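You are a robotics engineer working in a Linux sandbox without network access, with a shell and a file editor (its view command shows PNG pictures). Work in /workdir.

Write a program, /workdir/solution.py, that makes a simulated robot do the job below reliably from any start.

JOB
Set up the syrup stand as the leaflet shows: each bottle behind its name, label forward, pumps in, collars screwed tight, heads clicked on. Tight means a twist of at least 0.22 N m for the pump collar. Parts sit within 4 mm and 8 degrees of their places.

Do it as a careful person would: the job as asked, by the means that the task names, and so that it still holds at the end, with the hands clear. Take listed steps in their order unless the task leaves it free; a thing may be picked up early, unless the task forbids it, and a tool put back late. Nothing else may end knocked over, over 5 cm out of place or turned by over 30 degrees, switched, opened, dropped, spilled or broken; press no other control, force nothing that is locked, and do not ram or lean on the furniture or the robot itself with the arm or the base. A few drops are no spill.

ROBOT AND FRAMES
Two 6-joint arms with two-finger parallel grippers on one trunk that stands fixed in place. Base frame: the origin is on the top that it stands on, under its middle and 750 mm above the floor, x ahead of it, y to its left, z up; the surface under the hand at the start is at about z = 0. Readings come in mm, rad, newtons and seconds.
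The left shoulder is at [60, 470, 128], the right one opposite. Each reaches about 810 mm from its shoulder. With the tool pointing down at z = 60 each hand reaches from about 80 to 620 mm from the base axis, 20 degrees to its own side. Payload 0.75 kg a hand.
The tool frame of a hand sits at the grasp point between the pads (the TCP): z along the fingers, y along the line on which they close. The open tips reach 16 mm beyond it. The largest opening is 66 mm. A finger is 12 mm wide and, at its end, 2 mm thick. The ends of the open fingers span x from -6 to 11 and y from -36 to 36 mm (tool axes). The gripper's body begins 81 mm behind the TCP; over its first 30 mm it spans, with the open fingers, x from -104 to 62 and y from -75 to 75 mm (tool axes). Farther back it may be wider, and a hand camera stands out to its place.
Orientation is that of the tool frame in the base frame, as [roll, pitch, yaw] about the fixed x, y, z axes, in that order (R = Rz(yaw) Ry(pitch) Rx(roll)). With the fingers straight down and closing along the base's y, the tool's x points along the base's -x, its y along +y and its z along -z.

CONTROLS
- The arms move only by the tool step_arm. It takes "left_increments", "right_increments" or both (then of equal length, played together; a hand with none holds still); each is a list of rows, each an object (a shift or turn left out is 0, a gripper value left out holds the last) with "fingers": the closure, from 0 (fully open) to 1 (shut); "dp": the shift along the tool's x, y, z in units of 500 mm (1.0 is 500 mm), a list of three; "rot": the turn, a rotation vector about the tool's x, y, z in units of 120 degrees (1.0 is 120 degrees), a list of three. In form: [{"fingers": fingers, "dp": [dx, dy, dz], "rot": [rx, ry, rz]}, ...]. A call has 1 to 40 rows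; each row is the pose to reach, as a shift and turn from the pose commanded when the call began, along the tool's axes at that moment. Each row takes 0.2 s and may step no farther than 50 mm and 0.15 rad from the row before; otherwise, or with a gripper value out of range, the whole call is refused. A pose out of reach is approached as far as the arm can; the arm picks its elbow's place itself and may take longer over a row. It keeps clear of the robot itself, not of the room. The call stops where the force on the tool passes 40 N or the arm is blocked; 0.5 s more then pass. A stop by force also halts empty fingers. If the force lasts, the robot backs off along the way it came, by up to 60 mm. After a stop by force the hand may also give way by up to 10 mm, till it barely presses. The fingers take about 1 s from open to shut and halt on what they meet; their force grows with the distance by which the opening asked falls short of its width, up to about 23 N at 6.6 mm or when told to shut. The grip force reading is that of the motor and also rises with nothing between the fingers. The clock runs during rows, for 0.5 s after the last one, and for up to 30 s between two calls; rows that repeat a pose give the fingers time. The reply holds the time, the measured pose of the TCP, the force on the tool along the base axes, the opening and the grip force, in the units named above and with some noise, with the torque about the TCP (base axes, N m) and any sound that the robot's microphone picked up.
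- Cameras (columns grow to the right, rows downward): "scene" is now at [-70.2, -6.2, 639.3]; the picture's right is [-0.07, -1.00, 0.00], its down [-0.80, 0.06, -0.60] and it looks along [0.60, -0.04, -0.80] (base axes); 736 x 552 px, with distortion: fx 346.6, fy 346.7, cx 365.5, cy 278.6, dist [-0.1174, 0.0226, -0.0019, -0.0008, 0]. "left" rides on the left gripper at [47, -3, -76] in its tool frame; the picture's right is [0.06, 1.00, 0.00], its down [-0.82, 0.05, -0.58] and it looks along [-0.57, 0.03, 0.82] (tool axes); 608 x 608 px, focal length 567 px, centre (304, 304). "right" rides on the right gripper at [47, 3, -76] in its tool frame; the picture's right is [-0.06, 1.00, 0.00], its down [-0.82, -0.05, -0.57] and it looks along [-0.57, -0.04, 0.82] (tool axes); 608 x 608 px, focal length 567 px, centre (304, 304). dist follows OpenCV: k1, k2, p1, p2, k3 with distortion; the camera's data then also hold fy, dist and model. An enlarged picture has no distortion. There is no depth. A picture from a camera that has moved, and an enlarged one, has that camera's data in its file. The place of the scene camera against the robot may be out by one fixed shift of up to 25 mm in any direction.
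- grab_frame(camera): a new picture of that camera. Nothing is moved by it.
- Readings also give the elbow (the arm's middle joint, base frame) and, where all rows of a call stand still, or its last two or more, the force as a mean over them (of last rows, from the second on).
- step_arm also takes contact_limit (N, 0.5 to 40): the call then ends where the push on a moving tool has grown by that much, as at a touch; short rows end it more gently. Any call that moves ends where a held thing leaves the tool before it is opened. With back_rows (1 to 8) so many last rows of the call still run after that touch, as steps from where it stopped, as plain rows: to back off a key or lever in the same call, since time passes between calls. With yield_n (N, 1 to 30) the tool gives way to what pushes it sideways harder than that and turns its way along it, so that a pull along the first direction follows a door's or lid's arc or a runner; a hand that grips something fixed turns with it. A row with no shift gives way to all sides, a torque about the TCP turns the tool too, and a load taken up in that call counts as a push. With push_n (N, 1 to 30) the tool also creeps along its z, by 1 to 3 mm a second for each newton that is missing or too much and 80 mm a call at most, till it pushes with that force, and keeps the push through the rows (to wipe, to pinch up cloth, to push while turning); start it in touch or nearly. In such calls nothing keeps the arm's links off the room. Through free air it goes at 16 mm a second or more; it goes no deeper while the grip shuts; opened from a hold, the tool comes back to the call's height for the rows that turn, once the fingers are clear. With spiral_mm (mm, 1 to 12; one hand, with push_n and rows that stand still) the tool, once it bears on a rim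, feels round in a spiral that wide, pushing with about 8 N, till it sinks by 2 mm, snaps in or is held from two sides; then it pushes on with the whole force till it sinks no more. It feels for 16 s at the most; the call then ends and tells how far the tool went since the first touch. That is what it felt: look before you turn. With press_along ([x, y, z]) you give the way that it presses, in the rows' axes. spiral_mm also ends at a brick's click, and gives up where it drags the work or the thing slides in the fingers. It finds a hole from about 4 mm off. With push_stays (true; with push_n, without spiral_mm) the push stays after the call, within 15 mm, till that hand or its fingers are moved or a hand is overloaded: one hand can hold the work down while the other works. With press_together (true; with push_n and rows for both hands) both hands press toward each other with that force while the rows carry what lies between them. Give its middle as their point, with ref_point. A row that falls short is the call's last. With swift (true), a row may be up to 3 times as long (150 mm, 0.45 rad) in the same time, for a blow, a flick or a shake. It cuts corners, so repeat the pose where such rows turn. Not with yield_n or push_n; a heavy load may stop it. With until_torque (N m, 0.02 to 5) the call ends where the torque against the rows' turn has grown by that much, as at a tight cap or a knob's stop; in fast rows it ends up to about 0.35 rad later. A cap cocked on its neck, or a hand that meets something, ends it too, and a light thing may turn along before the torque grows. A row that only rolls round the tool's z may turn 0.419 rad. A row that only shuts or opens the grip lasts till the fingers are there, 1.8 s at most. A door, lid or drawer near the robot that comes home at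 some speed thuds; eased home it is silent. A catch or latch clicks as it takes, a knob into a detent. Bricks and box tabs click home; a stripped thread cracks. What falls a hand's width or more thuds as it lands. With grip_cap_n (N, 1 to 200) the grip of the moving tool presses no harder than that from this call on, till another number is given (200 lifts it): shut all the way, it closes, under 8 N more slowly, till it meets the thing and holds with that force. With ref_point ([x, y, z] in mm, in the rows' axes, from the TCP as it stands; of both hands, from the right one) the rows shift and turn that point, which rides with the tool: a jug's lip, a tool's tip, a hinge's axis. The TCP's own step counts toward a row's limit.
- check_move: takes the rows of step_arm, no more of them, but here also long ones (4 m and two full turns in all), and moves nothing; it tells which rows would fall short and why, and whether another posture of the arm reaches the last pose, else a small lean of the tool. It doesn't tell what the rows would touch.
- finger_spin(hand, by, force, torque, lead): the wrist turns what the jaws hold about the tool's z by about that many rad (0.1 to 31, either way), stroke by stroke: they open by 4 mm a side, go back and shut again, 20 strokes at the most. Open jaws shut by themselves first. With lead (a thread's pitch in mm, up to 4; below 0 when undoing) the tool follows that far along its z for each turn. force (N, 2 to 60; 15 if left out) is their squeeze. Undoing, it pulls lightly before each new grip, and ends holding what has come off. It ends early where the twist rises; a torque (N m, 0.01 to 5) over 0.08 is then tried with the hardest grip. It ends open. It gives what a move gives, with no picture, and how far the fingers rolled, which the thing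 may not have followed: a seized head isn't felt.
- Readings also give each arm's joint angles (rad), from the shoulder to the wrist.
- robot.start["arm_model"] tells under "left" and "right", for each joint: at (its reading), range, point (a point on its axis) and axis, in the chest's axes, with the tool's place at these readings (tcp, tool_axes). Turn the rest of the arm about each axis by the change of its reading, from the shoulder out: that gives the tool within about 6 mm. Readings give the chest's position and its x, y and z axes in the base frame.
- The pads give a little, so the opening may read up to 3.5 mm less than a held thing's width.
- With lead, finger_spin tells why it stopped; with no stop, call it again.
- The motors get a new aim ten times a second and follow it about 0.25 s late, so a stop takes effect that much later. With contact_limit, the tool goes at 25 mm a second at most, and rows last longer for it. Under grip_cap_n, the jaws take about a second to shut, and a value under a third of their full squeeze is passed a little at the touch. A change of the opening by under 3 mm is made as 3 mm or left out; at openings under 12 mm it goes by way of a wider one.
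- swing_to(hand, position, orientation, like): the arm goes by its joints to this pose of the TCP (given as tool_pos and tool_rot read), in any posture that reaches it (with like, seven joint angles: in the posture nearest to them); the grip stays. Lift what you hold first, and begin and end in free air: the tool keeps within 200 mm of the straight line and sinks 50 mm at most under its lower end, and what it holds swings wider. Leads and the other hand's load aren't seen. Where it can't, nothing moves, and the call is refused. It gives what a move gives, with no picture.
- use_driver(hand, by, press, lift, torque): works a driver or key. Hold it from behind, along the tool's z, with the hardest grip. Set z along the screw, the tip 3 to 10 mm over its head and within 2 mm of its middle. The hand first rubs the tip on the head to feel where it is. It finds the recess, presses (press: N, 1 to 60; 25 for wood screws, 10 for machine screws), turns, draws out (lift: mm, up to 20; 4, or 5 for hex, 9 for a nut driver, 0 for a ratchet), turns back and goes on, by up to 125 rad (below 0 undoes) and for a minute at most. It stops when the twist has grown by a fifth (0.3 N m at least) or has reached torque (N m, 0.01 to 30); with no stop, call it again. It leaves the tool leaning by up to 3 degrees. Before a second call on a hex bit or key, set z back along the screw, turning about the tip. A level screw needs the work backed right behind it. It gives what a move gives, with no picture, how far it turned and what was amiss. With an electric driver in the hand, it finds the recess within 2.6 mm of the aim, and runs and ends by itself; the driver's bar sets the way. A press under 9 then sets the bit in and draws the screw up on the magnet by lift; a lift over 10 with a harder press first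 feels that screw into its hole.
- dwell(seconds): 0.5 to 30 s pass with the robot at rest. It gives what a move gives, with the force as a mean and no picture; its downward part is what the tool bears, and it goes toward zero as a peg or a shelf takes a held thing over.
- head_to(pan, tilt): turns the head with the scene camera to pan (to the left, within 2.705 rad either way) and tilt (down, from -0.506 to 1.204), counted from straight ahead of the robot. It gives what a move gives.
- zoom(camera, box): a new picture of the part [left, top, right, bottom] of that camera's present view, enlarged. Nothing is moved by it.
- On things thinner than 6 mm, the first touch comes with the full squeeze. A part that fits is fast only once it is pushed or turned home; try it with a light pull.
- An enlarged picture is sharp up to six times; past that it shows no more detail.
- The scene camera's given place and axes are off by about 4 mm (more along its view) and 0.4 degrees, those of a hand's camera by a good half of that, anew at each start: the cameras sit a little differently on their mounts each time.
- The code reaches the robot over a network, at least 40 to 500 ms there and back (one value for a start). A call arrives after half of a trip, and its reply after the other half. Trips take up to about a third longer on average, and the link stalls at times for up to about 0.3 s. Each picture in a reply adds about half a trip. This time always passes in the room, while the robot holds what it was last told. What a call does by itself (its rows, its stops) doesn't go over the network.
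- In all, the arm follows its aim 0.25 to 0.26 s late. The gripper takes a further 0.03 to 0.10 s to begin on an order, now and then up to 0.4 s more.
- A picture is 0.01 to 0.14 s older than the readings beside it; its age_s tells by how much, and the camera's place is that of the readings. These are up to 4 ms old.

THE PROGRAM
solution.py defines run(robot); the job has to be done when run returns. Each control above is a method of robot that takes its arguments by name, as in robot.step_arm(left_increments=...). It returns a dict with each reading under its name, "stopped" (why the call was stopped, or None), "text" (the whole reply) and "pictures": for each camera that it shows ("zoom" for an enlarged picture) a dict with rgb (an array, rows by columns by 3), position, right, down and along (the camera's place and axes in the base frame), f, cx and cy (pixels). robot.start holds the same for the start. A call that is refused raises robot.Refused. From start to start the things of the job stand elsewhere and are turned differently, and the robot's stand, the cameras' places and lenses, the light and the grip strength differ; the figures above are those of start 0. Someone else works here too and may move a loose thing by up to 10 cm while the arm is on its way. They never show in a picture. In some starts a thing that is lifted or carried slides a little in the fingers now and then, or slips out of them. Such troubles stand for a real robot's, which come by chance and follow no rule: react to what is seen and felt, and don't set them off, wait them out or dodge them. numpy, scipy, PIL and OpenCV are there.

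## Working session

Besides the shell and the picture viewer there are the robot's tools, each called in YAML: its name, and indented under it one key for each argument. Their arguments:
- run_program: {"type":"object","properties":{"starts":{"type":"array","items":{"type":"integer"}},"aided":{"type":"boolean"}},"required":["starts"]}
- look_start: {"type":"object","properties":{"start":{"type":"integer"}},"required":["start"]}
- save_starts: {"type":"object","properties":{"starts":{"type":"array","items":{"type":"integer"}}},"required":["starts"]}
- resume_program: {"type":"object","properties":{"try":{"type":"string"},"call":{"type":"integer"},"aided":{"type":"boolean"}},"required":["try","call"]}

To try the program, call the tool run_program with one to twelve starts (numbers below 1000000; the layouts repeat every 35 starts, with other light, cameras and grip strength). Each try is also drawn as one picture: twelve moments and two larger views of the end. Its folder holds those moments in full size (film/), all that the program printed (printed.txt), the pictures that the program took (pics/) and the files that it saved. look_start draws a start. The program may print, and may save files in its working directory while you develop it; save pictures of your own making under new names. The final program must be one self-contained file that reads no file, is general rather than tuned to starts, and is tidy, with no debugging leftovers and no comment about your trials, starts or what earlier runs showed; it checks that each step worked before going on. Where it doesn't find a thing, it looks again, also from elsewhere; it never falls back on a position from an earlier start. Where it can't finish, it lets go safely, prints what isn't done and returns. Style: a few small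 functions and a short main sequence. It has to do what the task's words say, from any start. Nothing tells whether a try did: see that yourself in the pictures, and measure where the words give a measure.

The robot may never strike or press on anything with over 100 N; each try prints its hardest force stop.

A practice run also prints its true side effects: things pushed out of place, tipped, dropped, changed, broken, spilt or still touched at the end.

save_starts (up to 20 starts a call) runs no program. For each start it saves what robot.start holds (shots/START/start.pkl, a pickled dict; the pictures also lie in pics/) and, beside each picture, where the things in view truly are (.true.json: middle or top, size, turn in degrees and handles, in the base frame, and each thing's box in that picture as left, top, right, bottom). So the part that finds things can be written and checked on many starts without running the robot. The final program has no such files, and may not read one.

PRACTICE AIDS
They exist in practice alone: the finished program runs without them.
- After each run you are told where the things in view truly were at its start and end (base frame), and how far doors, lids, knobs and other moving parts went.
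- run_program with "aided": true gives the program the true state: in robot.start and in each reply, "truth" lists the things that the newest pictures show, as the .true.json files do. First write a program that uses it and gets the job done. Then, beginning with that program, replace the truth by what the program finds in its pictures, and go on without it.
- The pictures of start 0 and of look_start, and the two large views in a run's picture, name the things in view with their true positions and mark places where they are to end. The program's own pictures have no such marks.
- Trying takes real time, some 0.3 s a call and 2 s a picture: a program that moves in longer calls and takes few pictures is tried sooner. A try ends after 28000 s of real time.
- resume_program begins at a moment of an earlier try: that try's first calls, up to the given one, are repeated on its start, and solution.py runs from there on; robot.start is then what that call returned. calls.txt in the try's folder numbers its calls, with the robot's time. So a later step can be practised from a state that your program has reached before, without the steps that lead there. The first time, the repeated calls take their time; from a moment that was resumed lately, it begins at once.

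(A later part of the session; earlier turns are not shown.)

```bash
cd /workdir && for s in 70 72 74 76 80 81 85 88 92 101 102; do echo "=========== $s"; grep -n "head clicked" runs/027_start$s/log.txt | head -1 | cut -d: -f1 | xargs -I{} tail -n +{} runs/027_start$s/log.txt | grep -E "==|creep|travel|!!|sight H|SNAP" | cut -c1-230 | head -24; done
```

```text
=========== 70
== #601 t917 head clicked 85
   #604 t927 travel left (259.8 10.2 253.6 yaw -67 tilt 10)
    #605 t927 sight H o229_head (263.3 2.0 171.8 yaw 177 lean 0.0) moved [ 0.3 -0.9  0.8] [-0.  -0.  -2.4] sup 0.73 ERR [ 0.3 -0.5 -0.2] yaw -1 TILT 1
     #617 t942 creep 10  off [ 1.2 -3.  22. ] z/F 30.4/1 28.4/1 24.1/2 23.6/4 21.8/7 21.6/14 21.5/20 21.3/31 22.0/4 lat 1.3 0.9 0.8 2.0 3.3
    #620 t946 sight H o230_head (263.2 3.4 170.2 yaw 177 lean 0.0) moved [-0.1  1.4  2.2] [-0.  -0.   0.5] sup 0.59 ERR [0.2 0.8 1.2] yaw -2 TILT 7
!! #620 t946 Trying again: a head does not click.
== #624 t952 head clicked 85
   #626 t959 travel left (260.1 10.7 252.8 yaw -66 tilt 10)
    #627 t959 sight H o232_head (264.1 3.3 170.2 yaw 177 lean 0.0) moved [ 0.9 -0.1 -0. ] [0. 0. 0.] sup 0.68 ERR [1.  0.7 1.2] yaw -2 TILT 7
      [638 step_arm t=973] heard: snap SNAP ['heard: snap']
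     #639 t974 creep 10 SNAP off [-1.1 -1.8 18.7] z/F 28.8/2 26.0/1 22.8/0 22.7/2 22.7/6 22.6/17 22.3/24 18.7/32 18.7/13 lat 1.5 1.8 2.7 2.1 2.1
    #642 t978 sight H o233_head (264.3 1.4 167.0 yaw 175 lean 0.0) moved [ 0.2 -1.9 -1. ] [ 0.   0.  -2.4] sup 0.62 ERR [1.3 0.5 2. ] yaw -3 TILT 7
== #643 t978 head clicked 0
   #646 t989 travel right (263.9 -83.7 254.0 yaw 62 tilt 0)
    #647 t989 sight H o235_head (263.9 -83.5 171.6 yaw -179 lean 0.0) moved [0.  0.1 0.6] [-0.  -0.   1.3] sup 0.80 ERR [-0.2 -0.1 -0.4] yaw 1 TILT 1
      [657 step_arm t=1001] heard: snap SNAP ['heard: snap']
     #658 t1002 creep 9 SNAP off [ 0.5  1.3 16. ] z/F 33.5/1 29.9/1 26.8/1 24.5/0 21.7/1 21.7/7 20.8/18 16.1/23 16.0/7 lat 0.4 0.3 1.0 0.5 1.4
    #661 t1006 sight H o236_head (263.8 -83.5 165.7 yaw -180 lean 0.0) moved [-0.1 -0.  -2.3] [-0.   0.  -0.1] sup 0.78 ERR [-0.3 -0.1 -0.3] yaw 0 TILT 0
== #662 t1006 head clicked -85
   #664 t1010 travel right (262.4 -168.8 254.0 yaw 56 tilt 0)
    #665 t1010 sight H o238_head (262.3 -169.2 170.6 yaw -178 lean 0.0) moved [-0.1 -0.4 -0.4] [0.  0.  2.1] sup 0.78 ERR [-0.8 -0.2 -0.4] yaw 0 TILT 0
      [676 step_arm t=1024] heard: snap SNAP ['heard: snap']
     #677 t1025 creep 10 SNAP off [ 0.7 -0.3 17. ] z/F 32.0/0 30.6/1 28.5/1 25.7/1 22.0/12 21.9/16 20.7/21 17.0/29 17.0/8 lat 0.7 1.0 0.6 0.8 0.8
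    #680 t1029 sight H o239_head (262.9 -169.1 165.8 yaw -178 lean 0.0) moved [ 0.6  0.  -2.2] [-0.   0.  -0.1] sup 0.83 ERR [-0.2 -0.2 -0.2] yaw 0 TILT 0
=========== 72
== #600 t1019 head clicked 85
   #603 t1030 travel left (265.5 4.4 253.6 yaw -66 tilt 10)
    #604 t1030 sight H o225_head (268.9 -3.3 173.1 yaw 177 lean 0.0) moved [ 0.2 -0.4  2.1] [-0.  -0.  -2.6] sup 0.74 ERR [0.5 0.4 0.1] yaw -2 TILT 1
     #617 t1048 creep 11  off [ 4.   0.8 20.7] z/F 28.1/1 25.3/2 23.8/3 23.7/3 21.3/15 21.1/16 20.9/23 20.2/31 20.7/2 lat 1.1 1.4 2.0 3.6 4.1
    #620 t1052 sight H o226_head (269.9 -0.4 170.9 yaw 177 lean 0.0) moved [1.  2.9 2.9] [ 0.  -0.   0.5] sup 0.60 ERR [ 0.5  0.1 -1.1] yaw 0 TILT 11
!! #620 t1052 Trying again: a head does not click.
== #624 t1058 head clicked 85
   #626 t1065 travel left (266.7 6.9 253.4 yaw -66 tilt 10)
    #627 t1065 sight H o228_head (270.0 -0.1 171.4 yaw 177 lean 0.0) moved [0.1 0.3 0.6] [ 0. -0. -0.] sup 0.62 ERR [ 0.6  0.4 -0.6] yaw 0 TILT 11
     #639 t1082 creep 10  off [ 1.5 -0.5 22.2] z/F 30.5/2 26.8/1 25.7/2 22.4/1 22.3/8 22.3/13 22.0/22 21.4/28 22.2/-1 lat 1.3 1.4 1.3 2.0 1.6
    #642 t1086 sight H o229_head (269.9 -1.4 170.8 yaw 176 lean 0.0) moved [-0.1 -1.3  2.8] [ 0. -0. -1.] sup 0.68 ERR [0.5 1.4 0.8] yaw -1 TILT 9
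!! #642 t1086 Trying again: a head does not click.
== #646 t1091 head clicked 85
   #648 t1099 travel left (266.6 5.9 253.3 yaw -66 tilt 10)
    #649 t1099 sight H o231_head (269.7 -1.6 170.2 yaw 177 lean 0.0) moved [-0.2 -0.2 -0.6] [0.  0.  0.3] sup 0.65 ERR [0.3 1.1 0.2] yaw -0 TILT 9
      [661 step_arm t=1116] heard: snap SNAP ['heard: snap']
     #662 t1117 creep 11 SNAP off [-0.2 -1.3 19.1] z/F 27.4/2 26.0/2 24.5/2 23.4/5 23.4/13 23.1/19 22.7/25 19.3/32 19.1/15 lat 0.3 1.4 1.0 0.8 1.3
    #665 t1121 sight H o232_head (270.5 -3.7 166.1 yaw 176 lean 0.0) moved [ 0.8 -2.1 -1.9] [-0. -0. -1.] sup 0.51 ERR [1.1 0.3 0.1] yaw -1 TILT 4
!! #665 t1121 Trying again: a head is not where it should be.
== #671 t1129 head clicked 85
   #673 t1137 travel left (266.4 5.7 250.6 yaw -66 tilt 10)
    #674 t1137 sight H o234_head (270.1 -3.4 166.5 yaw 175 lean 0.0) moved [ 0.5 -1.9 -1.5] [-0.  -0.  -1.2] sup 0.65 ERR [0.8 0.6 0.5] yaw -2 TILT 4
!! #674 t1137 Trying again: a head does not point forward.
== #678 t1142 head on 85
=========== 74
== #598 t965 head clicked 85
   #601 t976 travel left (261.8 1.5 253.6 yaw -67 tilt 10)
    #602 t976 sight H o230_head (265.8 -6.9 171.3 yaw 178 lean 0.0) moved [ 0.8 -1.   0.3] [-0.  -0.  -1.9] sup 0.72 ERR [-0.4 -0.  -0.7] yaw -1 TILT 0
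     #614 t991 creep 10  off [ 1.6 -1.2 23.6] z/F 29.1/2 26.3/2 25.6/1 24.8/4 24.7/5 22.6/18 22.3/19 22.0/30 23.6/0 lat 0.6 1.3 1.4 1.5 2.0
    #617 t995 sight H o231_head (265.1 -3.9 170.6 yaw -179 lean 0.0) moved [-0.7  3.   2.6] [ 0.  -0.   2.5] sup 0.57 ERR [-0.1  1.2  0.6] yaw -0 TILT 8
!! #617 t995 Trying again: a head is not where it should be.
== #621 t1000 head clicked 85
   #623 t1008 travel left (262.6 0.5 250.6 yaw -67 tilt 10)
    #624 t1008 sight H o233_head (265.4 -4.9 169.3 yaw -179 lean 0.0) moved [-0.4  2.   1.3] [-0.  -0.   2.4] sup 0.63 ERR [ 0.3  0.3 -0.7] yaw -0 TILT 8
      [635 step_arm t=1022] heard: snap SNAP ['heard: snap']
     #636 t1023 creep 10 SNAP off [-0.7 -2.4 20.2] z/F 32.1/2 29.2/1 29.4/1 25.5/2 24.8/6 24.6/14 24.0/21 20.3/26 20.2/13 lat 0.5 0.5 1.5 2.2 2.5
    #639 t1027 sight H o234_head (264.5 -5.3 167.3 yaw 179 lean 0.0) moved [-0.9 -0.4 -0.7] [ 0.   0.  -1.5] sup 0.62 ERR [-0.6  1.3  1.3] yaw -2 TILT 3
== #640 t1027 head clicked 0
   #643 t1038 travel right (265.1 -90.2 254.0 yaw 62 tilt 0)
    #644 t1038 sight H o236_head (264.7 -90.6 171.4 yaw -178 lean 0.0) moved [-0.4 -0.4  0.4] [0.  0.  1.1] sup 0.76 ERR [-0.4  0.3  0.4] yaw 1 TILT 0
      [655 step_arm t=1052] heard: snap SNAP ['heard: snap']
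     #656 t1053 creep 10 SNAP off [-0.5  0.3 15.7] z/F 33.0/0 29.5/1 24.7/2 23.3/2 21.1/4 21.1/6 20.3/18 15.8/18 15.7/9 lat 0.5 0.5 1.5 0.9 0.5
    #659 t1057 sight H o237_head (264.5 -90.9 166.2 yaw -178 lean 0.0) moved [-0.3 -0.3 -1.8] [-0.   0.   0.4] sup 0.69 ERR [-0.7 -0.2  0.2] yaw 1 TILT 2
== #660 t1057 head clicked -85
   #662 t1062 travel right (265.0 -175.3 254.0 yaw 55 tilt 0)
    #663 t1062 sight H o239_head (264.5 -176.6 171.3 yaw -179 lean 0.0) moved [-0.6 -1.3  0.3] [ 0.   0.  -0.4] sup 0.77 ERR [-0.7 -0.4  0.3] yaw 1 TILT 1
      [674 step_arm t=1075] heard: snap SNAP ['heard: snap']
     #675 t1077 creep 10 SNAP off [ 1.3  0.7 15.7] z/F 31.6/1 28.1/3 25.1/1 23.8/1 21.0/11 20.4/16 19.5/21 15.6/25 15.7/8 lat 1.5 1.5 1.4 1.2 1.4
    #678 t1080 sight H o240_head (264.7 -176.9 166.4 yaw -179 lean 0.0) moved [ 0.3 -0.4 -1.6] [-0.   0.  -0.1] sup 0.85 ERR [-0.4 -0.8  0.4] yaw 2 TILT 1
=========== 76
== #767 t1295 head clicked 85
   #770 t1309 travel left (277.9 54.9 254.0 yaw -62 tilt 0)
    #771 t1309 sight H o289_head (277.7 54.2 172.7 yaw 177 lean 0.0) moved [-0.3 -0.7  1.7] [ 0.  0. -3.] sup 0.83 ERR [-0.6 -0.6 -0.3] yaw -2 TILT 2
      [782 step_arm t=1324] heard: snap SNAP ['heard: snap']
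     #783 t1325 creep 10 SNAP off [ 2.2  0.4 14.3] z/F 29.7/1 26.0/1 24.0/2 21.7/2 21.5/5 19.2/11 18.3/19 14.2/25 14.3/11 lat 1.5 2.3 1.9 2.1 2.2
    #786 t1330 sight H o290_head (277.8 55.0 166.9 yaw 178 lean 0.0) moved [ 0.1  0.8 -1.1] [-0.  -0.   0.5] sup 0.84 ERR [-0.4  0.   0.9] yaw -0 TILT 0
== #787 t1330 head clicked 0
   #790 t1341 travel right (274.0 -37.2 253.6 yaw 64 tilt 10)
    #791 t1341 sight H o292_head (277.7 -30.1 171.3 yaw -179 lean 0.0) moved [ 0.3 -0.1  0.3] [0.  0.  1.3] sup 0.78 ERR [-0.5 -0.  -0.7] yaw 2 TILT 1
     #803 t1358 creep 10  off [ 5.9 -0.6 20.4] z/F 28.8/2 26.0/2 23.5/0 23.4/5 22.0/7 21.4/16 20.5/21 20.0/31 20.4/0 lat 1.6 2.4 3.8 5.0 6.0
    #806 t1362 sight H o293_head (279.8 -33.7 171.5 yaw -179 lean 0.0) moved [ 2.1 -3.7  3.5] [-0.  -0.  -0.4] sup 0.62 ERR [ 0.6 -0.6 -1.5] yaw -0 TILT 15
!! #806 t1362 Trying again: a head does not click.
== #810 t1368 head clicked 0
   #812 t1375 travel right (276.2 -40.9 254.1 yaw 63 tilt 10)
    #813 t1375 sight H o295_head (279.9 -33.7 172.0 yaw -179 lean 0.0) moved [0.  0.  0.5] [-0.  -0.   0.2] sup 0.64 ERR [ 0.6 -0.6 -1. ] yaw -0 TILT 15
     #825 t1392 creep 10  off [ 1.1  2.  20.2] z/F 29.1/2 26.6/2 24.0/1 21.3/2 21.2/4 20.9/14 20.7/20 20.3/29 20.2/3 lat 1.1 1.4 1.2 1.7 2.2
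    #828 t1396 sight H o296_head (279.7 -33.0 171.9 yaw -178 lean 0.0) moved [-0.2  0.7  3.9] [ 0.  -0.   0.9] sup 0.65 ERR [ 0.5 -1.2 -1.1] yaw -0 TILT 16
!! #828 t1396 Trying again: a head does not click.
== #832 t1402 head clicked 0
   #834 t1409 travel right (276.1 -40.1 254.4 yaw 63 tilt 10)
    #835 t1409 sight H o298_head (279.9 -33.2 171.7 yaw -178 lean 0.0) moved [ 0.2 -0.2 -0.2] [-0.  -0.  -0.3] sup 0.63 ERR [ 0.7 -1.3 -1.3] yaw -0 TILT 16
     #848 t1426 creep 11  off [ 1.4  0.6 20. ] z/F 28.9/1 26.4/2 23.4/2 21.5/3 21.4/5 21.3/13 20.7/23 20.3/34 20.0/14 lat 0.9 1.4 1.9 2.0 1.5
    #851 t1431 sight H o299_head (281.0 -32.5 170.7 yaw -178 lean 0.0) moved [1.1 0.7 2.7] [ 0.  -0.  -0.1] sup 0.48 ERR [ 0.7 -0.6 -2.3] yaw -1 TILT 17
!! #851 t1431 Trying again: a head is not where it should be.
=========== 80
== #598 t1100 head clicked 85
   #601 t1112 travel left (249.1 9.1 253.6 yaw -68 tilt 10)
    #602 t1112 sight H o230_head (252.2 -0.1 172.3 yaw 177 lean 0.0) moved [ 0.1 -1.8  1.3] [ 0. -0. -3.] sup 0.70 ERR [-0.4 -1.6 -0.7] yaw -2 TILT 2
     #614 t1130 creep 10  off [ 1.9  0.4 20.1] z/F 31.5/1 24.6/3 24.5/3 24.5/7 21.2/10 21.2/18 21.0/25 20.2/34 20.1/15 lat 2.3 2.0 1.9 2.4 1.9
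    #617 t1136 sight H o231_head (251.9 1.0 168.1 yaw 177 lean 0.0) moved [-0.3  1.   0.1] [ 0.   0.  -0.2] sup 0.68 ERR [ 0.3 -1.5 -0.9] yaw -2 TILT 6
== #618 t1136 head clicked 0
   #621 t1148 travel right (253.3 -83.5 254.0 yaw 63 tilt 0)
    #622 t1148 sight H o233_head (253.4 -83.4 170.3 yaw -178 lean 0.0) moved [ 0.   0.1 -0.7] [-0.  -0.   1.1] sup 0.80 ERR [-0.2 -0.3 -0.7] yaw 1 TILT 1
      [632 step_arm t=1163] heard: snap SNAP ['heard: snap']
     #633 t1164 creep 9 SNAP off [ 0.6  0.7 17.6] z/F 33.0/1 30.3/1 26.8/1 25.5/2 22.4/4 22.3/16 21.8/19 17.6/27 17.6/11 lat 0.7 0.8 0.9 0.7 0.9
    #636 t1169 sight H o234_head (253.4 -83.3 165.4 yaw -178 lean 0.0) moved [ 0.   0.1 -2.6] [-0.   0.   0.4] sup 0.77 ERR [-0.2 -0.3 -0.6] yaw 1 TILT 0
== #637 t1169 head clicked -85
   #639 t1175 travel right (254.9 -169.5 254.0 yaw 57 tilt 0)
    #640 t1175 sight H o236_head (254.5 -169.2 172.3 yaw 167 lean 0.0) moved [-0.4  0.4  1.3] [ -0.    0.  -11.4] sup 0.70 ERR [-1.7 -6.8 -0.7] yaw 25 TILT 0
!! #640 t1175 Trying again: a head does not point forward.
== #644 t1180 head on -85
   #646 t1192 travel right (254.5 -169.2 237.8 yaw 147 tilt 0)
    #647 t1192 sight H o238_head (254.3 -169.3 172.1 yaw 156 lean 0.0) moved [-0.2 -0.2 -0.2] [ -0.   0. -11.] sup 0.63 ERR [-0.9 -4.  -0.9] yaw 14 TILT 0
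     #651 t1199 creep 3  off [-0.7  1.2 -0.4] z/F 19.0/3 9.1/4 -0.4/4 lat 0.6 0.5 1.4
    #652 t1199 sight H o239_head (254.6 -169.4 172.7 yaw 156 lean 0.0) moved [ 0.3 -0.1  0.7] [-0.   0.   0.3] sup 0.62 ERR [-0.7 -4.1 -0.3] yaw 14 TILT 0
   #657 t1208 travel right (240.5 -164.6 231.7 yaw 160 tilt 0)
     #669 t1224 creep 7  off [-1.3  0.3  7.6] z/F 22.5/-0 19.4/1 15.4/1 12.0/1 7.6/5 7.6/13 7.6/-0 lat 0.5 1.3 1.4 1.3 1.4
     #679 t1236 creep 7  off [0.4 0.2 2.5] z/F 19.8/1 15.7/1 11.4/1 8.2/0 5.3/3 3.2/10 2.5/-0 lat 0.4 0.3 0.4 0.4 0.4
    #683 t1241 sight H o254_head (255.1 -170.0 172.1 yaw -180 lean 1.7) moved [ 0.7 -1.1  0.7] [-0.4 -1.6 -0.4] sup 0.73 ERR [ 1.8 -0.5 -0.4] yaw 1 TILT 4
=========== 81
== #626 t980 head clicked 85
   #629 t994 travel left (268.0 25.2 253.6 yaw -65 tilt 10)
    #630 t994 sight H o240_head (271.9 18.0 171.4 yaw 178 lean 0.0) moved [0.5 0.1 0.4] [ 0.  0. -2.] sup 0.77 ERR [0.  0.8 0.4] yaw -0 TILT 1
     #642 t1009 creep 10  off [ 2.  -0.7 21.5] z/F 29.0/2 25.5/1 24.2/2 23.2/3 22.8/8 21.8/13 21.3/21 20.7/28 21.5/-0 lat 0.3 0.9 1.9 1.8 2.1
    #645 t1013 sight H o241_head (272.5 19.3 169.6 yaw 178 lean 0.0) moved [0.6 1.3 1.6] [0.  0.  0.1] sup 0.66 ERR [ 0.7  0.  -1.4] yaw -0 TILT 9
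!! #645 t1013 Trying again: a head does not click.
== #649 t1018 head clicked 85
   #651 t1026 travel left (269.1 26.5 252.2 yaw -65 tilt 10)
    #652 t1026 sight H o243_head (272.6 19.4 169.5 yaw 178 lean 0.0) moved [ 0.   0.1 -0.1] [ 0. -0.  0.] sup 0.66 ERR [ 0.7  0.1 -1.5] yaw -0 TILT 9
     #665 t1042 creep 11  off [ 0.5  0.3 22.1] z/F 28.2/1 26.6/2 24.9/1 23.7/5 23.5/15 23.3/18 22.8/24 22.3/37 22.1/16 lat 1.3 1.2 1.3 1.2 0.5
    #668 t1047 sight H o244_head (272.7 18.3 168.4 yaw 176 lean 0.0) moved [ 0.2 -1.1  0.4] [ 0.   0.  -1.5] sup 0.64 ERR [ 0.8 -0.5 -1.6] yaw -2 TILT 7
== #669 t1047 head clicked 0
   #672 t1058 travel right (272.2 -68.3 254.0 yaw 62 tilt 0)
    #673 t1058 sight H o246_head (271.5 -68.0 172.6 yaw -177 lean 0.0) moved [-0.7  0.4  1.6] [-0.  0.  1.] sup 0.74 ERR [-0.4  0.2 -0.4] yaw 1 TILT 2
      [684 step_arm t=1072] heard: snap SNAP ['heard: snap']
     #685 t1073 creep 10 SNAP off [-0.6  1.1 14.2] z/F 30.4/1 29.0/-0 23.3/2 21.5/3 21.5/3 19.6/13 18.1/22 14.2/27 14.2/11 lat 0.6 1.0 1.1 1.2 1.3
    #688 t1076 sight H o247_head (271.4 -67.6 165.4 yaw -176 lean 0.0) moved [-0.1  0.4 -2.6] [-0.   0.   0.4] sup 0.78 ERR [-0.5 -0.5 -0.6] yaw 2 TILT 0
== #689 t1076 head clicked -85
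   #691 t1080 travel right (274.1 -152.6 254.0 yaw 56 tilt 0)
    #692 t1080 sight H o249_head (274.2 -151.7 169.3 yaw 180 lean 0.0) moved [ 0.1  0.8 -1.7] [ 0.  0. -1.] sup 0.81 ERR [ 1.3  0.5 -3.7] yaw -0 TILT 6
     #704 t1095 creep 10  off [ 0.6  1.4 21.3] z/F 31.2/3 28.1/1 27.1/3 22.9/5 22.7/10 22.1/15 21.9/21 21.7/30 21.3/-0 lat 1.0 1.4 1.3 0.9 1.5
    #707 t1099 sight H o250_head (272.0 -152.9 169.9 yaw -179 lean 0.0) moved [-2.2 -1.2  1.9] [-0.   0.   1.8] sup 0.69 ERR [ 0.1 -1.2  0.9] yaw 0 TILT 4
!! #707 t1099 Trying again: a head does not click.
== #711 t1103 head clicked -85
=========== 85
== #703 t1245 head clicked 85
   #706 t1260 travel left (255.3 63.0 254.0 yaw -64 tilt 0)
    #707 t1260 sight H o261_head (255.8 62.9 171.9 yaw 179 lean 0.0) moved [ 0.5 -0.1  0.9] [ 0.  -0.  -1.3] sup 0.73 ERR [ 0.1  0.3 -1.1] yaw -0 TILT 1
     #718 t1275 creep 9  off [ 5.5  2.2 21. ] z/F 31.6/2 31.5/3 26.4/2 23.5/3 23.4/5 22.3/13 21.3/22 20.5/29 21.0/2 lat 1.5 2.6 3.6 4.3 5.9
    #721 t1279 sight H o262_head (258.2 64.6 170.0 yaw -179 lean 0.0) moved [2.4 1.7 2. ] [ 0.  -0.   2.2] sup 0.57 ERR [ 1.5  0.3 -3. ] yaw 2 TILT 10
!! #721 t1279 Trying again: a head is not where it should be.
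== #725 t1284 head clicked 85
   #727 t1292 travel left (255.8 62.9 251.0 yaw -64 tilt 0)
    #728 t1292 sight H o264_head (258.0 64.5 168.7 yaw -179 lean 0.0) moved [2.2 1.6 0.7] [ 0.  -0.   2.6] sup 0.70 ERR [ 1.3  0.1 -4.3] yaw 2 TILT 10
     #739 t1307 creep 9  off [ 2.2  0.4 23.4] z/F 33.1/2 30.2/2 25.7/1 25.3/0 25.0/7 24.6/18 23.9/26 23.3/37 23.4/15 lat 0.5 0.9 1.0 2.1 2.2
    #742 t1311 sight H o265_head (257.6 65.0 170.5 yaw -179 lean 0.0) moved [-0.5  0.6  2.5] [ 0.   0.  -0.7] sup 0.60 ERR [ 1.9  0.9 -2.5] yaw 2 TILT 9
!! #742 t1311 Trying again: a head does not click.
== #746 t1316 head clicked 85
   #748 t1324 travel left (257.6 65.0 253.5 yaw -64 tilt 0)
    #749 t1324 sight H o267_head (257.4 64.7 169.9 yaw -179 lean 0.0) moved [-0.1 -0.3 -0.6] [ 0.  -0.   0.4] sup 0.70 ERR [ 1.7  0.5 -3.1] yaw 2 TILT 9
     #760 t1339 creep 9  off [ 1.8  0.1 22.7] z/F 33.5/1 30.6/1 26.9/2 24.0/2 23.5/4 23.2/14 22.6/19 22.3/27 22.7/3 lat 0.8 1.2 1.3 1.9 1.8
    #763 t1343 sight H o268_head (257.3 64.5 170.8 yaw -180 lean 0.0) moved [-0.1 -0.3  2.8] [ 0.  -0.  -0.9] sup 0.66 ERR [ 1.6  0.5 -1.2] yaw 2 TILT 7
!! #763 t1343 Trying again: a head does not click.
== #767 t1348 head clicked 85
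   #769 t1356 travel left (257.3 64.5 253.8 yaw -64 tilt 0)
    #770 t1356 sight H o270_head (257.1 64.2 170.1 yaw -180 lean 0.0) moved [-0.2 -0.3 -0.7] [ 0.  -0.  -0.1] sup 0.73 ERR [ 1.4  0.2 -1.9] yaw 2 TILT 7
     #782 t1374 creep 10  off [ 0.1  0.3 37.7] z/F 31.4/2 25.7/1 23.9/2 23.0/5 22.9/16 22.7/21 21.9/29 21.6/40 37.7/-4 lat 0.2 0.5 1.2 1.6 0.3
    #785 t1377 sight H o271_head (255.3 63.1 168.6 yaw 178 lean 0.0) moved [-1.8 -1.1  0.6] [ 0.  -0.  -2.3] sup 0.75 ERR [ 0.6  0.8 -0.4] yaw -0 TILT 2
!! #785 t1377 Trying again: a head does not click.
=========== 88
== #680 t1178 head clicked 85
   #683 t1193 travel left (251.1 51.1 254.0 yaw -65 tilt 0)
    #684 t1193 sight H o263_head (250.8 50.5 173.1 yaw 177 lean 0.0) moved [-0.3 -0.6  2.1] [ 0.   0.  -2.8] sup 0.82 ERR [ 0.5 -0.4 -0.9] yaw -1 TILT 1
      [695 step_arm t=1208] heard: snap SNAP ['heard: snap']
     #696 t1210 creep 10 SNAP off [ 0.1 -0.1 14.4] z/F 30.5/2 26.9/2 23.0/2 22.1/4 21.6/8 19.6/13 18.4/22 14.5/29 14.4/8 lat 0.5 1.2 1.3 0.8 0.1
    #699 t1214 sight H o264_head (251.0 50.9 165.7 yaw 177 lean 0.0) moved [ 0.2  0.4 -2.3] [-0.  -0.   0.3] sup 0.78 ERR [ 0.6 -0.1 -0.3] yaw -1 TILT 1
== #700 t1214 head clicked 0
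   #703 t1226 travel right (247.3 -42.0 253.6 yaw 66 tilt 10)
    #704 t1226 sight H o266_head (250.8 -34.2 172.1 yaw -179 lean 0.0) moved [0.2 0.5 1.1] [-0. -0.  1.] sup 0.78 ERR [ 0.4 -0.3  0.1] yaw 1 TILT 1
     #716 t1242 creep 10  off [-1.3  0.9 20.9] z/F 29.8/4 25.3/3 23.8/6 22.2/9 22.1/12 22.1/17 21.7/25 20.8/30 20.9/-2 lat 2.1 1.8 2.5 1.8 1.6
    #719 t1247 sight H o267_head (251.1 -36.1 170.3 yaw -176 lean 0.0) moved [ 0.4 -1.9  2.3] [0.  0.  2.7] sup 0.61 ERR [-0.2 -1.   1.3] yaw 2 TILT 7
!! #719 t1247 Trying again: a head does not click.
== #723 t1252 head clicked 0
   #725 t1260 travel right (247.9 -43.4 252.9 yaw 66 tilt 10)
    #726 t1260 sight H o269_head (251.2 -35.9 170.0 yaw -176 lean 0.0) moved [ 0.1  0.2 -0.3] [ 0.  -0.   0.2] sup 0.60 ERR [-0.1 -0.8  1. ] yaw 2 TILT 7
     #739 t1278 creep 11  off [-2.3  2.6 22. ] z/F 31.4/-3 27.0/1 22.9/1 22.6/0 22.4/10 22.3/15 21.5/27 21.3/31 22.0/3 lat 1.1 1.4 2.1 2.9 3.5
    #742 t1282 sight H o270_head (250.7 -35.1 169.8 yaw -175 lean 0.0) moved [-0.5  0.8  1.8] [-0. -0.  1.] sup 0.63 ERR [ 0.3 -1.3  2.8] yaw 3 TILT 8
!! #742 t1282 Trying again: a head does not click.
== #746 t1288 head clicked 0
   #748 t1295 travel right (247.4 -42.4 252.4 yaw 66 tilt 10)
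    #749 t1295 sight H o272_head (250.7 -35.2 170.1 yaw -175 lean 0.0) moved [ 0.  -0.   0.3] [ 0.  -0.  -0.1] sup 0.65 ERR [ 0.3 -1.3  3.1] yaw 3 TILT 8
!! #749 t1295 Trying again: a head does not point forward.
== #753 t1301 head on 0
   #755 t1310 travel right (242.2 -39.1 235.4 yaw 25 tilt 10)
=========== 92
== #648 t1058 head clicked 85
   #651 t1070 travel left (248.4 16.5 253.6 yaw -67 tilt 10)
    #652 t1070 sight H o240_head (252.0 9.2 171.9 yaw 178 lean 0.0) moved [0.5 0.1 0.9] [-0.   0.  -1.7] sup 0.76 ERR [1.1 0.4 0.9] yaw -2 TILT 1
     #665 t1086 creep 11  off [ 1.5 -2.  20.5] z/F 28.3/2 28.1/2 22.0/2 21.9/4 21.9/6 20.3/13 20.1/18 19.6/25 20.5/0 lat 1.4 1.2 0.9 1.7 2.5
    #668 t1090 sight H o241_head (252.2 12.6 170.8 yaw 179 lean 0.0) moved [0.2 3.3 2.8] [0.  0.  0.8] sup 0.62 ERR [ 1.4  1.5 -0.2] yaw -0 TILT 9
!! #668 t1090 Trying again: a head does not click.
== #672 t1096 head clicked 85
   #674 t1103 travel left (249.1 19.9 253.4 yaw -67 tilt 10)
    #675 t1103 sight H o243_head (252.3 12.3 170.8 yaw 179 lean 0.0) moved [ 0.1 -0.2 -0. ] [-0.  0. -0.] sup 0.66 ERR [ 1.5  1.3 -0.2] yaw -0 TILT 9
     #688 t1120 creep 11  off [-0.4 -0.9 20.1] z/F 24.6/1 23.2/2 21.5/2 21.5/5 21.2/9 20.9/16 20.9/26 20.4/35 20.1/18 lat 0.6 1.3 2.6 2.7 0.9
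    #691 t1124 sight H o244_head (251.7 12.0 170.6 yaw 177 lean 0.0) moved [-0.6 -0.3  2.6] [ 0.   0.  -1.7] sup 0.67 ERR [0.8 1.4 1.6] yaw -2 TILT 7
!! #691 t1124 Trying again: a head does not click.
== #697 t1132 head clicked 85
   #699 t1139 travel left (248.6 19.4 253.2 yaw -67 tilt 10)
    #700 t1139 sight H o246_head (251.9 11.5 170.4 yaw 177 lean 0.0) moved [ 0.3 -0.5 -0.2] [-0.  -0.   0.2] sup 0.69 ERR [1.1 0.9 1.4] yaw -2 TILT 7
     #713 t1156 creep 11  off [-0.7 -0.9 19.6] z/F 27.4/2 23.3/2 20.4/2 20.6/5 20.7/15 20.3/19 19.8/24 19.8/33 19.6/19 lat 0.6 0.4 1.2 1.9 1.2
    #716 t1161 sight H o247_head (251.4 11.3 169.8 yaw 175 lean 0.0) moved [-0.5 -0.2  1.8] [ 0.  -0.  -2.2] sup 0.70 ERR [0.6 2.4 2.8] yaw -4 TILT 8
!! #716 t1161 Trying again: a head does not click.
== #722 t1168 head clicked 85
   #724 t1175 travel left (248.4 18.7 252.4 yaw -67 tilt 10)
    #725 t1175 sight H o249_head (251.3 11.4 169.5 yaw 177 lean 0.0) moved [-0.1  0.1 -0.3] [-0.  -0.   1.6] sup 0.66 ERR [0.5 2.  2.5] yaw -2 TILT 8
     #738 t1192 creep 11  off [-1.5 -0.9 19.3] z/F 26.4/1 23.6/-1 23.0/3 20.7/12 20.3/11 20.0/15 19.8/26 19.8/38 19.3/18 lat 1.7 1.8 1.8 3.6 1.8
    #741 t1196 sight H o250_head (251.7 11.1 168.9 yaw 175 lean 0.0) moved [ 0.4 -0.2  0.9] [-0.  -0.  -1.7] sup 0.66 ERR [1.  2.2 1.9] yaw -4 TILT 8
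!! #741 t1196 Trying again: a head does not click.
=========== 101
!! #574 t1008 Stopped: there is no free way for the right hand. Not done: [['head on', 'head clicked'], ['head clicked'], ['head clicked']]
=========== 102
== #622 t941 head clicked 85
   #625 t956 travel left (256.3 0.7 253.6 yaw -67 tilt 10)
    #626 t956 sight H o244_head (259.3 -7.0 171.5 yaw 177 lean 0.0) moved [-0.1 -0.3  0.5] [-0. -0. -2.] sup 0.75 ERR [ 0.4 -0.4 -0.5] yaw -2 TILT 1
     #638 t971 creep 10  off [ 3.4 -0.3 20.7] z/F 29.4/2 26.3/1 23.8/2 22.8/2 22.6/6 21.2/11 21.1/21 20.8/27 20.7/0 lat 2.3 1.9 2.3 2.6 3.4
    #641 t974 sight H o245_head (259.9 -4.5 168.9 yaw 178 lean 0.0) moved [0.6 2.4 0.9] [-0.  -0.   0.5] sup 0.65 ERR [ 1.  -0.1 -2.1] yaw -1 TILT 8
!! #641 t974 Trying again: a head does not click.
== #645 t980 head clicked 85
   #647 t987 travel left (256.8 2.8 251.5 yaw -67 tilt 10)
    #648 t987 sight H o247_head (260.3 -4.7 169.5 yaw 179 lean 0.0) moved [ 0.4 -0.1  0.5] [ 0.  -0.   0.6] sup 0.57 ERR [ 1.4 -0.5 -1.5] yaw -0 TILT 8
!! #648 t987 Trying again: a head is not where it should be.
== #652 t992 head clicked 85
   #654 t999 travel left (256.8 2.8 251.5 yaw -67 tilt 10)
    #655 t999 sight H o249_head (259.8 -4.8 169.4 yaw 178 lean 0.0) moved [-0.1 -0.3  0.5] [ 0.  -0.   0.5] sup 0.66 ERR [ 0.9 -0.5 -1.6] yaw -1 TILT 8
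     #667 t1014 creep 10  off [-3.1 -2.9 21.5] z/F 28.3/0 25.7/3 23.1/1 22.9/3 22.9/11 22.5/18 22.5/22 21.8/31 21.5/-1 lat 0.2 1.1 2.3 4.8 4.3
    #670 t1018 sight H o250_head (258.1 -5.9 170.3 yaw 175 lean 0.0) moved [-1.7 -1.1  2.3] [ 0.   0.  -3.1] sup 0.60 ERR [-0.7  2.2  3.3] yaw -5 TILT 7
!! #670 t1018 Trying again: a head does not click.
== #674 t1023 head clicked 85
   #676 t1030 travel left (255.1 1.5 252.8 yaw -67 tilt 10)
    #677 t1030 sight H o252_head (258.7 -7.0 168.5 yaw 175 lean 0.0) moved [ 0.6 -1.1 -1.7] [-0.  -0.  -0.2] sup 0.59 ERR [-0.1  1.2  1.5] yaw -5 TILT 7
!! #677 t1030 Trying again: a head does not point forward.
== #681 t1036 head on 85
   #683 t1044 travel left (241.9 0.8 232.1 yaw -25 tilt 20)
    #684 t1044 sight H o254_head (259.4 -7.2 168.9 yaw 176 lean 0.0) moved [ 0.6 -0.2  0.4] [0.  0.  1.1] sup 0.65 ERR [0.5 0.6 1.9] yaw -4 TILT 7
     #688 t1050 creep 3  off [ 0.3 -0.2  0.5] z/F 16.1/3 7.4/4 0.5/3 lat 5.3 2.3 0.4
```

```bash
cd /workdir && ls runs/027_start70 | grep -v pkl; ls runs/027_start70/film; ls start0/pics; cat runs/027_start70/calls.txt | tail -3
```

```text
calls.txt
film
film.png
log.txt
moves.txt
pics
printed.txt
solution.py
truth.txt
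00_0s.png
01_61s.png
02_89s.png
03_143s.png
04_202s.png
05_254s.png
06_352s.png
07_434s.png
08_597s.png
09_820s.png
10_913s.png
11_1033s.png
000_left.json
000_left.png
000_right.json
000_right.png
000_scene.json
000_scene.png
680 1028.7 s grab_frame
681 1029.1 s zoom
682 1033.2 s step_arm
```

```bash
cd /workdir && grep -l -E "slipped" runs/*/printed.txt runs/*/log.txt 2>/dev/null; grep -n -B14 -A6 "slipped" runs/027_start88/log.txt | cut -c1-220 | head -60; for s in 70 72 74 76 80 81 85 88 92 101 102; do echo $s; grep -E "^!!" runs/027_start$s/log.txt | cut -c1-120 | grep -v -E "does not click" | head -8; done
```

```text
runs/026_start10/printed.txt
runs/027_start88/printed.txt
runs/026_start10/log.txt
runs/027_start88/log.txt
70-    #77 t210 track S o025_rack (371.2 -264.6 -0.9 yaw -0 lean 0.0) moved [-0.1 -0.3 -0. ] [-0.  0.  0.] sup 0.82 
71-    #80 t210 read_faces S o026_bottle (248.6 -119.3 10.3 yaw -179 lean 0.0) moved [0.1 2.9 0.3] [-0.   0.   1.1] sup 0.77 ERR [-1.3  0.9  0.3] yaw 1 TILT 0
72-   faces {0: 1.0}
73-    #81 t210 after S o027_bottle (248.5 -119.3 10.4 yaw -179 lean 0.0) moved [0.  2.9 0.4] [-0. -0.  1.] sup 0.76 ERR [-1.3  0.9  0.4] yaw 1 TILT 0
74-== #81 t210 bottle in 0
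75-    #82 t210 read_faces S o028_bottle (375.9 109.0 -0.8 yaw 22 lean 0.0) moved [-1.   0.2 -0.2] [ 0.  -0.   2.4] sup 0.72 ERR [ 0.1  0.3 -0.8] yaw -179 TILT 0
76-   faces {180: 1.0}
77-   #82 t210 PICK bottle (377.0 108.8 -0.7 yaw -160 lean 0.0) cost 16
78-   #84 t223 travel left (370.8 126.3 171.4 yaw -70 tilt 20)
79-    #85 t223 sight H o029_bottle (375.4 109.8 0.0 yaw -160 lean 0.0) moved [-1.6  1.   0.7] [-0.   0.   0.9] sup 0.76 ERR [-0.5  1.   0. ] yaw -1 TILT 0
80-     #89 t230 creep 3  off [-0.6 -1.4  0.5] z/F 16.7/3 8.1/3 0.5/4 lat 8.2 2.3 1.5
81-    #90 t230 sight H o030_bottle (375.4 109.0 -0.5 yaw -159 lean 0.0) moved [ 0.  -0.8 -0.5] [ 0.  -0.   0.3] sup 0.66 ERR [-0.5  0.2 -0.5] yaw -0 TILT 0
82-     #93 t234 settle 3 [ 0.   0.3 -1.5]
83-      [95 step_arm t=238] stopped in row 7 (left hand): the held thing left the tool  
84:!! #95 t238 Trying again: a bottle has slipped from the fingers.
85-    #99 t247 track S o031_stand (250.9 -34.2 0.0 yaw -0 lean 0.0) moved [ 0. -0.  0.] [ 0. -0.  0.] sup 0.93 
86-    #100 t247 track S o032_rack (371.3 -264.6 -0.9 yaw -0 lean 0.0) moved [-0.  -0.3 -0. ] [-0. -0. -0.] sup 0.82 
87-#102 t247 FOUND bottle [('(373.8 110.2 -0.7 yaw 18 lean 0.0)', 0.82, 6)]
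88-== #102 t247 bottle in 0
89-    #103 t247 read_faces S o033_bottle (373.3 109.5 -1.1 yaw 17 lean 0.0) moved [-0.4 -0.8 -0.5] [-0.  0. -1.] sup 0.61 ERR [ 0.5 -1.3 -1.1] yaw 176 TILT 0
90-   faces {180: 1.0}
70
72
!! #279 t478 Trying again: a collar is not where it should be.
!! #665 t1121 Trying again: a head is not where it should be.
!! #674 t1137 Trying again: a head does not point forward.
!! #686 t1159 Trying again: a head is not where it should be.
!! #729 t1317 Trying again: no head is to be found.
!! #770 t1473 Trying again: no head is to be found.
!! #811 t1628 Trying again: no head is to be found.
!! #852 t1784 Trying again: no head is to be found.
74
!! #617 t995 Trying again: a head is not where it should be.
76
!! #171 t340 Trying again: there is no free way for the right hand.
!! #552 t929 Trying again: a head is not where it should be.
!! #675 t1140 Trying again: a head does not go home.
!! #685 t1157 Trying again: the right arm cannot reach.
!! #695 t1171 Trying again: the right arm cannot reach.
!! #705 t1184 Trying again: the right arm cannot reach.
!! #715 t1198 Trying again: the right arm cannot reach.
!! #851 t1431 Trying again: a head is not where it should be.
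80
!! #640 t1175 Trying again: a head does not point forward.
81
!! #551 t862 Trying again: the fingers met something on their way to a head.
85
!! #344 t645 Trying again: a collar is not where it should be.
!! #508 t918 Trying again: the fingers met something on their way to a collar.
!! #721 t1279 Trying again: a head is not where it should be.
!! #829 t1444 Trying again: a head does not point forward.
!! #863 t1495 Trying again: a head is not where it should be.
!! #910 t1669 Trying again: no head is to be found.
!! #961 t1854 Trying again: no head is to be found.
!! #1006 t2025 Trying again: no head is to be found.
88
!! #95 t238 Trying again: a bottle has slipped from the fingers.
!! #749 t1295 Trying again: a head does not point forward.
!! #761 t1317 Trying again: a head is not where it should be.
!! #804 t1477 Trying again: no head is to be found.
!! #847 t1639 Trying again: no head is to be found.
!! #888 t1799 Trying again: no head is to be found.
!! #929 t1952 Trying again: no head is to be found.
!! #968 t2100 Stopped: no head is to be found. Not done: [['head clicked'], ['head on', 'head clicked'], []]
92
!! #348 t555 Trying again: a collar is not where it should be.
!! #599 t962 Trying again: there is no free way for the right hand.
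101
!! #574 t1008 Trying again: the right arm cannot reach.
!! #574 t1008 Trying again: there is no free way for the right hand.
!! #574 t1008 Trying again: there is no free way for the right hand.
!! #574 t1008 Trying again: there is no free way for the right hand.
!! #574 t1008 Trying again: there is no free way for the right hand.
!! #574 t1008 Stopped: there is no free way for the right hand. Not done: [['head on', 'head clicked'], ['head clicked']
102
!! #648 t987 Trying again: a head is not where it should be.
!! #677 t1030 Trying again: a head does not point forward.
```

```bash
cd /workdir && grep -n -B12 -A8 "slipped" runs/026_start10/log.txt | cut -c1-220 | head -60; grep -n -E "^(9[3-7]) " runs/027_start88/moves.txt; sed -n 93,97p runs/027_start88/calls.txt | cut -c1-200; grep -l "left the tool" runs/*/log.txt runs/*/printed.txt 2>/dev/null
```

```text
377-   #721 t1390 travel right (481.1 -274.7 52.0 yaw 136 tilt 45)
378-    #722 t1390 locate o093_head (453.5 -245.8 0.2 yaw -88 lean 0.0) moved [1.  1.6 0.4] [-0.   0.   5.3] sup 0.79
379-     #726 t1396 creep 3  off [-0.2 -0.1 -1.6] z/F 11.2/0 4.9/-0 -1.6/-1 lat 12.0 6.5 0.3
380-    #727 t1396 locate o094_head (453.4 -243.8 -0.0 yaw -84 lean 0.0) moved [-0.1  2.  -0.3] [-0.   0.   4.4] sup 0.75
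381-     #729 t1399 settle 2 [0.5 0.3 0.9]
382-   #732 t1403 PICKED head right open 21.1 grip pt [-4.3  0.9 12.2]
383-   #733 t1412 travel right (237.6 -210.8 228.9 yaw 41 tilt 46)
384-    #734 t1412 locate o095_collar (277.2 -173.6 133.0 yaw 0 lean 0.0) moved [0.2 3.1 1.4] [ 0. -0. -0.] sup 0.54
385-    #737 t1416 locate o096_collar (277.0 -176.8 131.5 yaw 0 lean 0.0) moved [0. 0. 0.] [0. 0. 0.] sup 0.00
386-     #743 t1423 creep 6  off [1.1 0.7 8.2] z/F 22.4/2 18.0/3 12.9/5 8.5/4 8.2/8 8.2/0 lat 0.7 0.6 0.6 1.6 1.3
387-    #746 t1425 locate o097_collar (277.2 -175.5 132.1 yaw 0 lean 0.0) moved [0.2 1.3 0.6] [ 0. -0. -0.] sup 0.17
388-     #753 t1434 creep 7  off [-2.3 -1.2 -0.5] z/F 19.8/2 14.6/4 10.8/4 8.4/5 8.3/9 4.8/10 -0.5/-5 lat 0.9 0.8 1.7 2.3 2.6
389:!! recover #753 t1434 a head has slipped from the fingers
390-#758 t1443 FOUND head []
391-== #758 t1443 head on -85
392-   #759 t1462 travel right (250.7 -420.6 215.0 yaw 12 tilt 0)
393-#760 t1462 FOUND head []
394-   #761 t1467 travel right (266.8 -330.6 215.0 yaw 32 tilt 0)
395-#762 t1467 FOUND head []
396-   #763 t1472 travel right (288.1 -221.0 215.0 yaw 46 tilt 0)
397-#764 t1472 FOUND head []
50:93 step_arm left 2 [385.1, 116.2, 126.0] [5.4, -5.3, -1.0] [0.08, 0.0, -0.05] 48.0 0.0 
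51:94 step_arm left 2 [386.8, 117.8, 127.6] [5.7, -5.8, 0.0] [0.01, 0.09, 0.02] 26.7 24.2 
52:95 step_arm left 7 [387.2, 117.2, 171.7] [2.9, -2.5, 1.6] [0.15, 0.19, -0.06] 0.0 18.7 stopped in row 7 (left hand): the held thing left the tool; the commanded pose is now the measured one
53:96 step_arm left 2 [387.4, 117.1, 171.6] [1.8, -3.3, 2.7] [0.13, 0.16, -0.04] 40.0 0.0 
54:97 step_arm left 6 [387.3, 118.0, 202.7] [-0.4, 0.4, -5.1] [-0.2, -0.19, 0.03] 40.0 0.0 
93 233.8 s step_arm
94 235.3 s step_arm
95 238.0 s step_arm
96 239.8 s step_arm
97 241.7 s step_arm
runs/027_start88/log.txt
```

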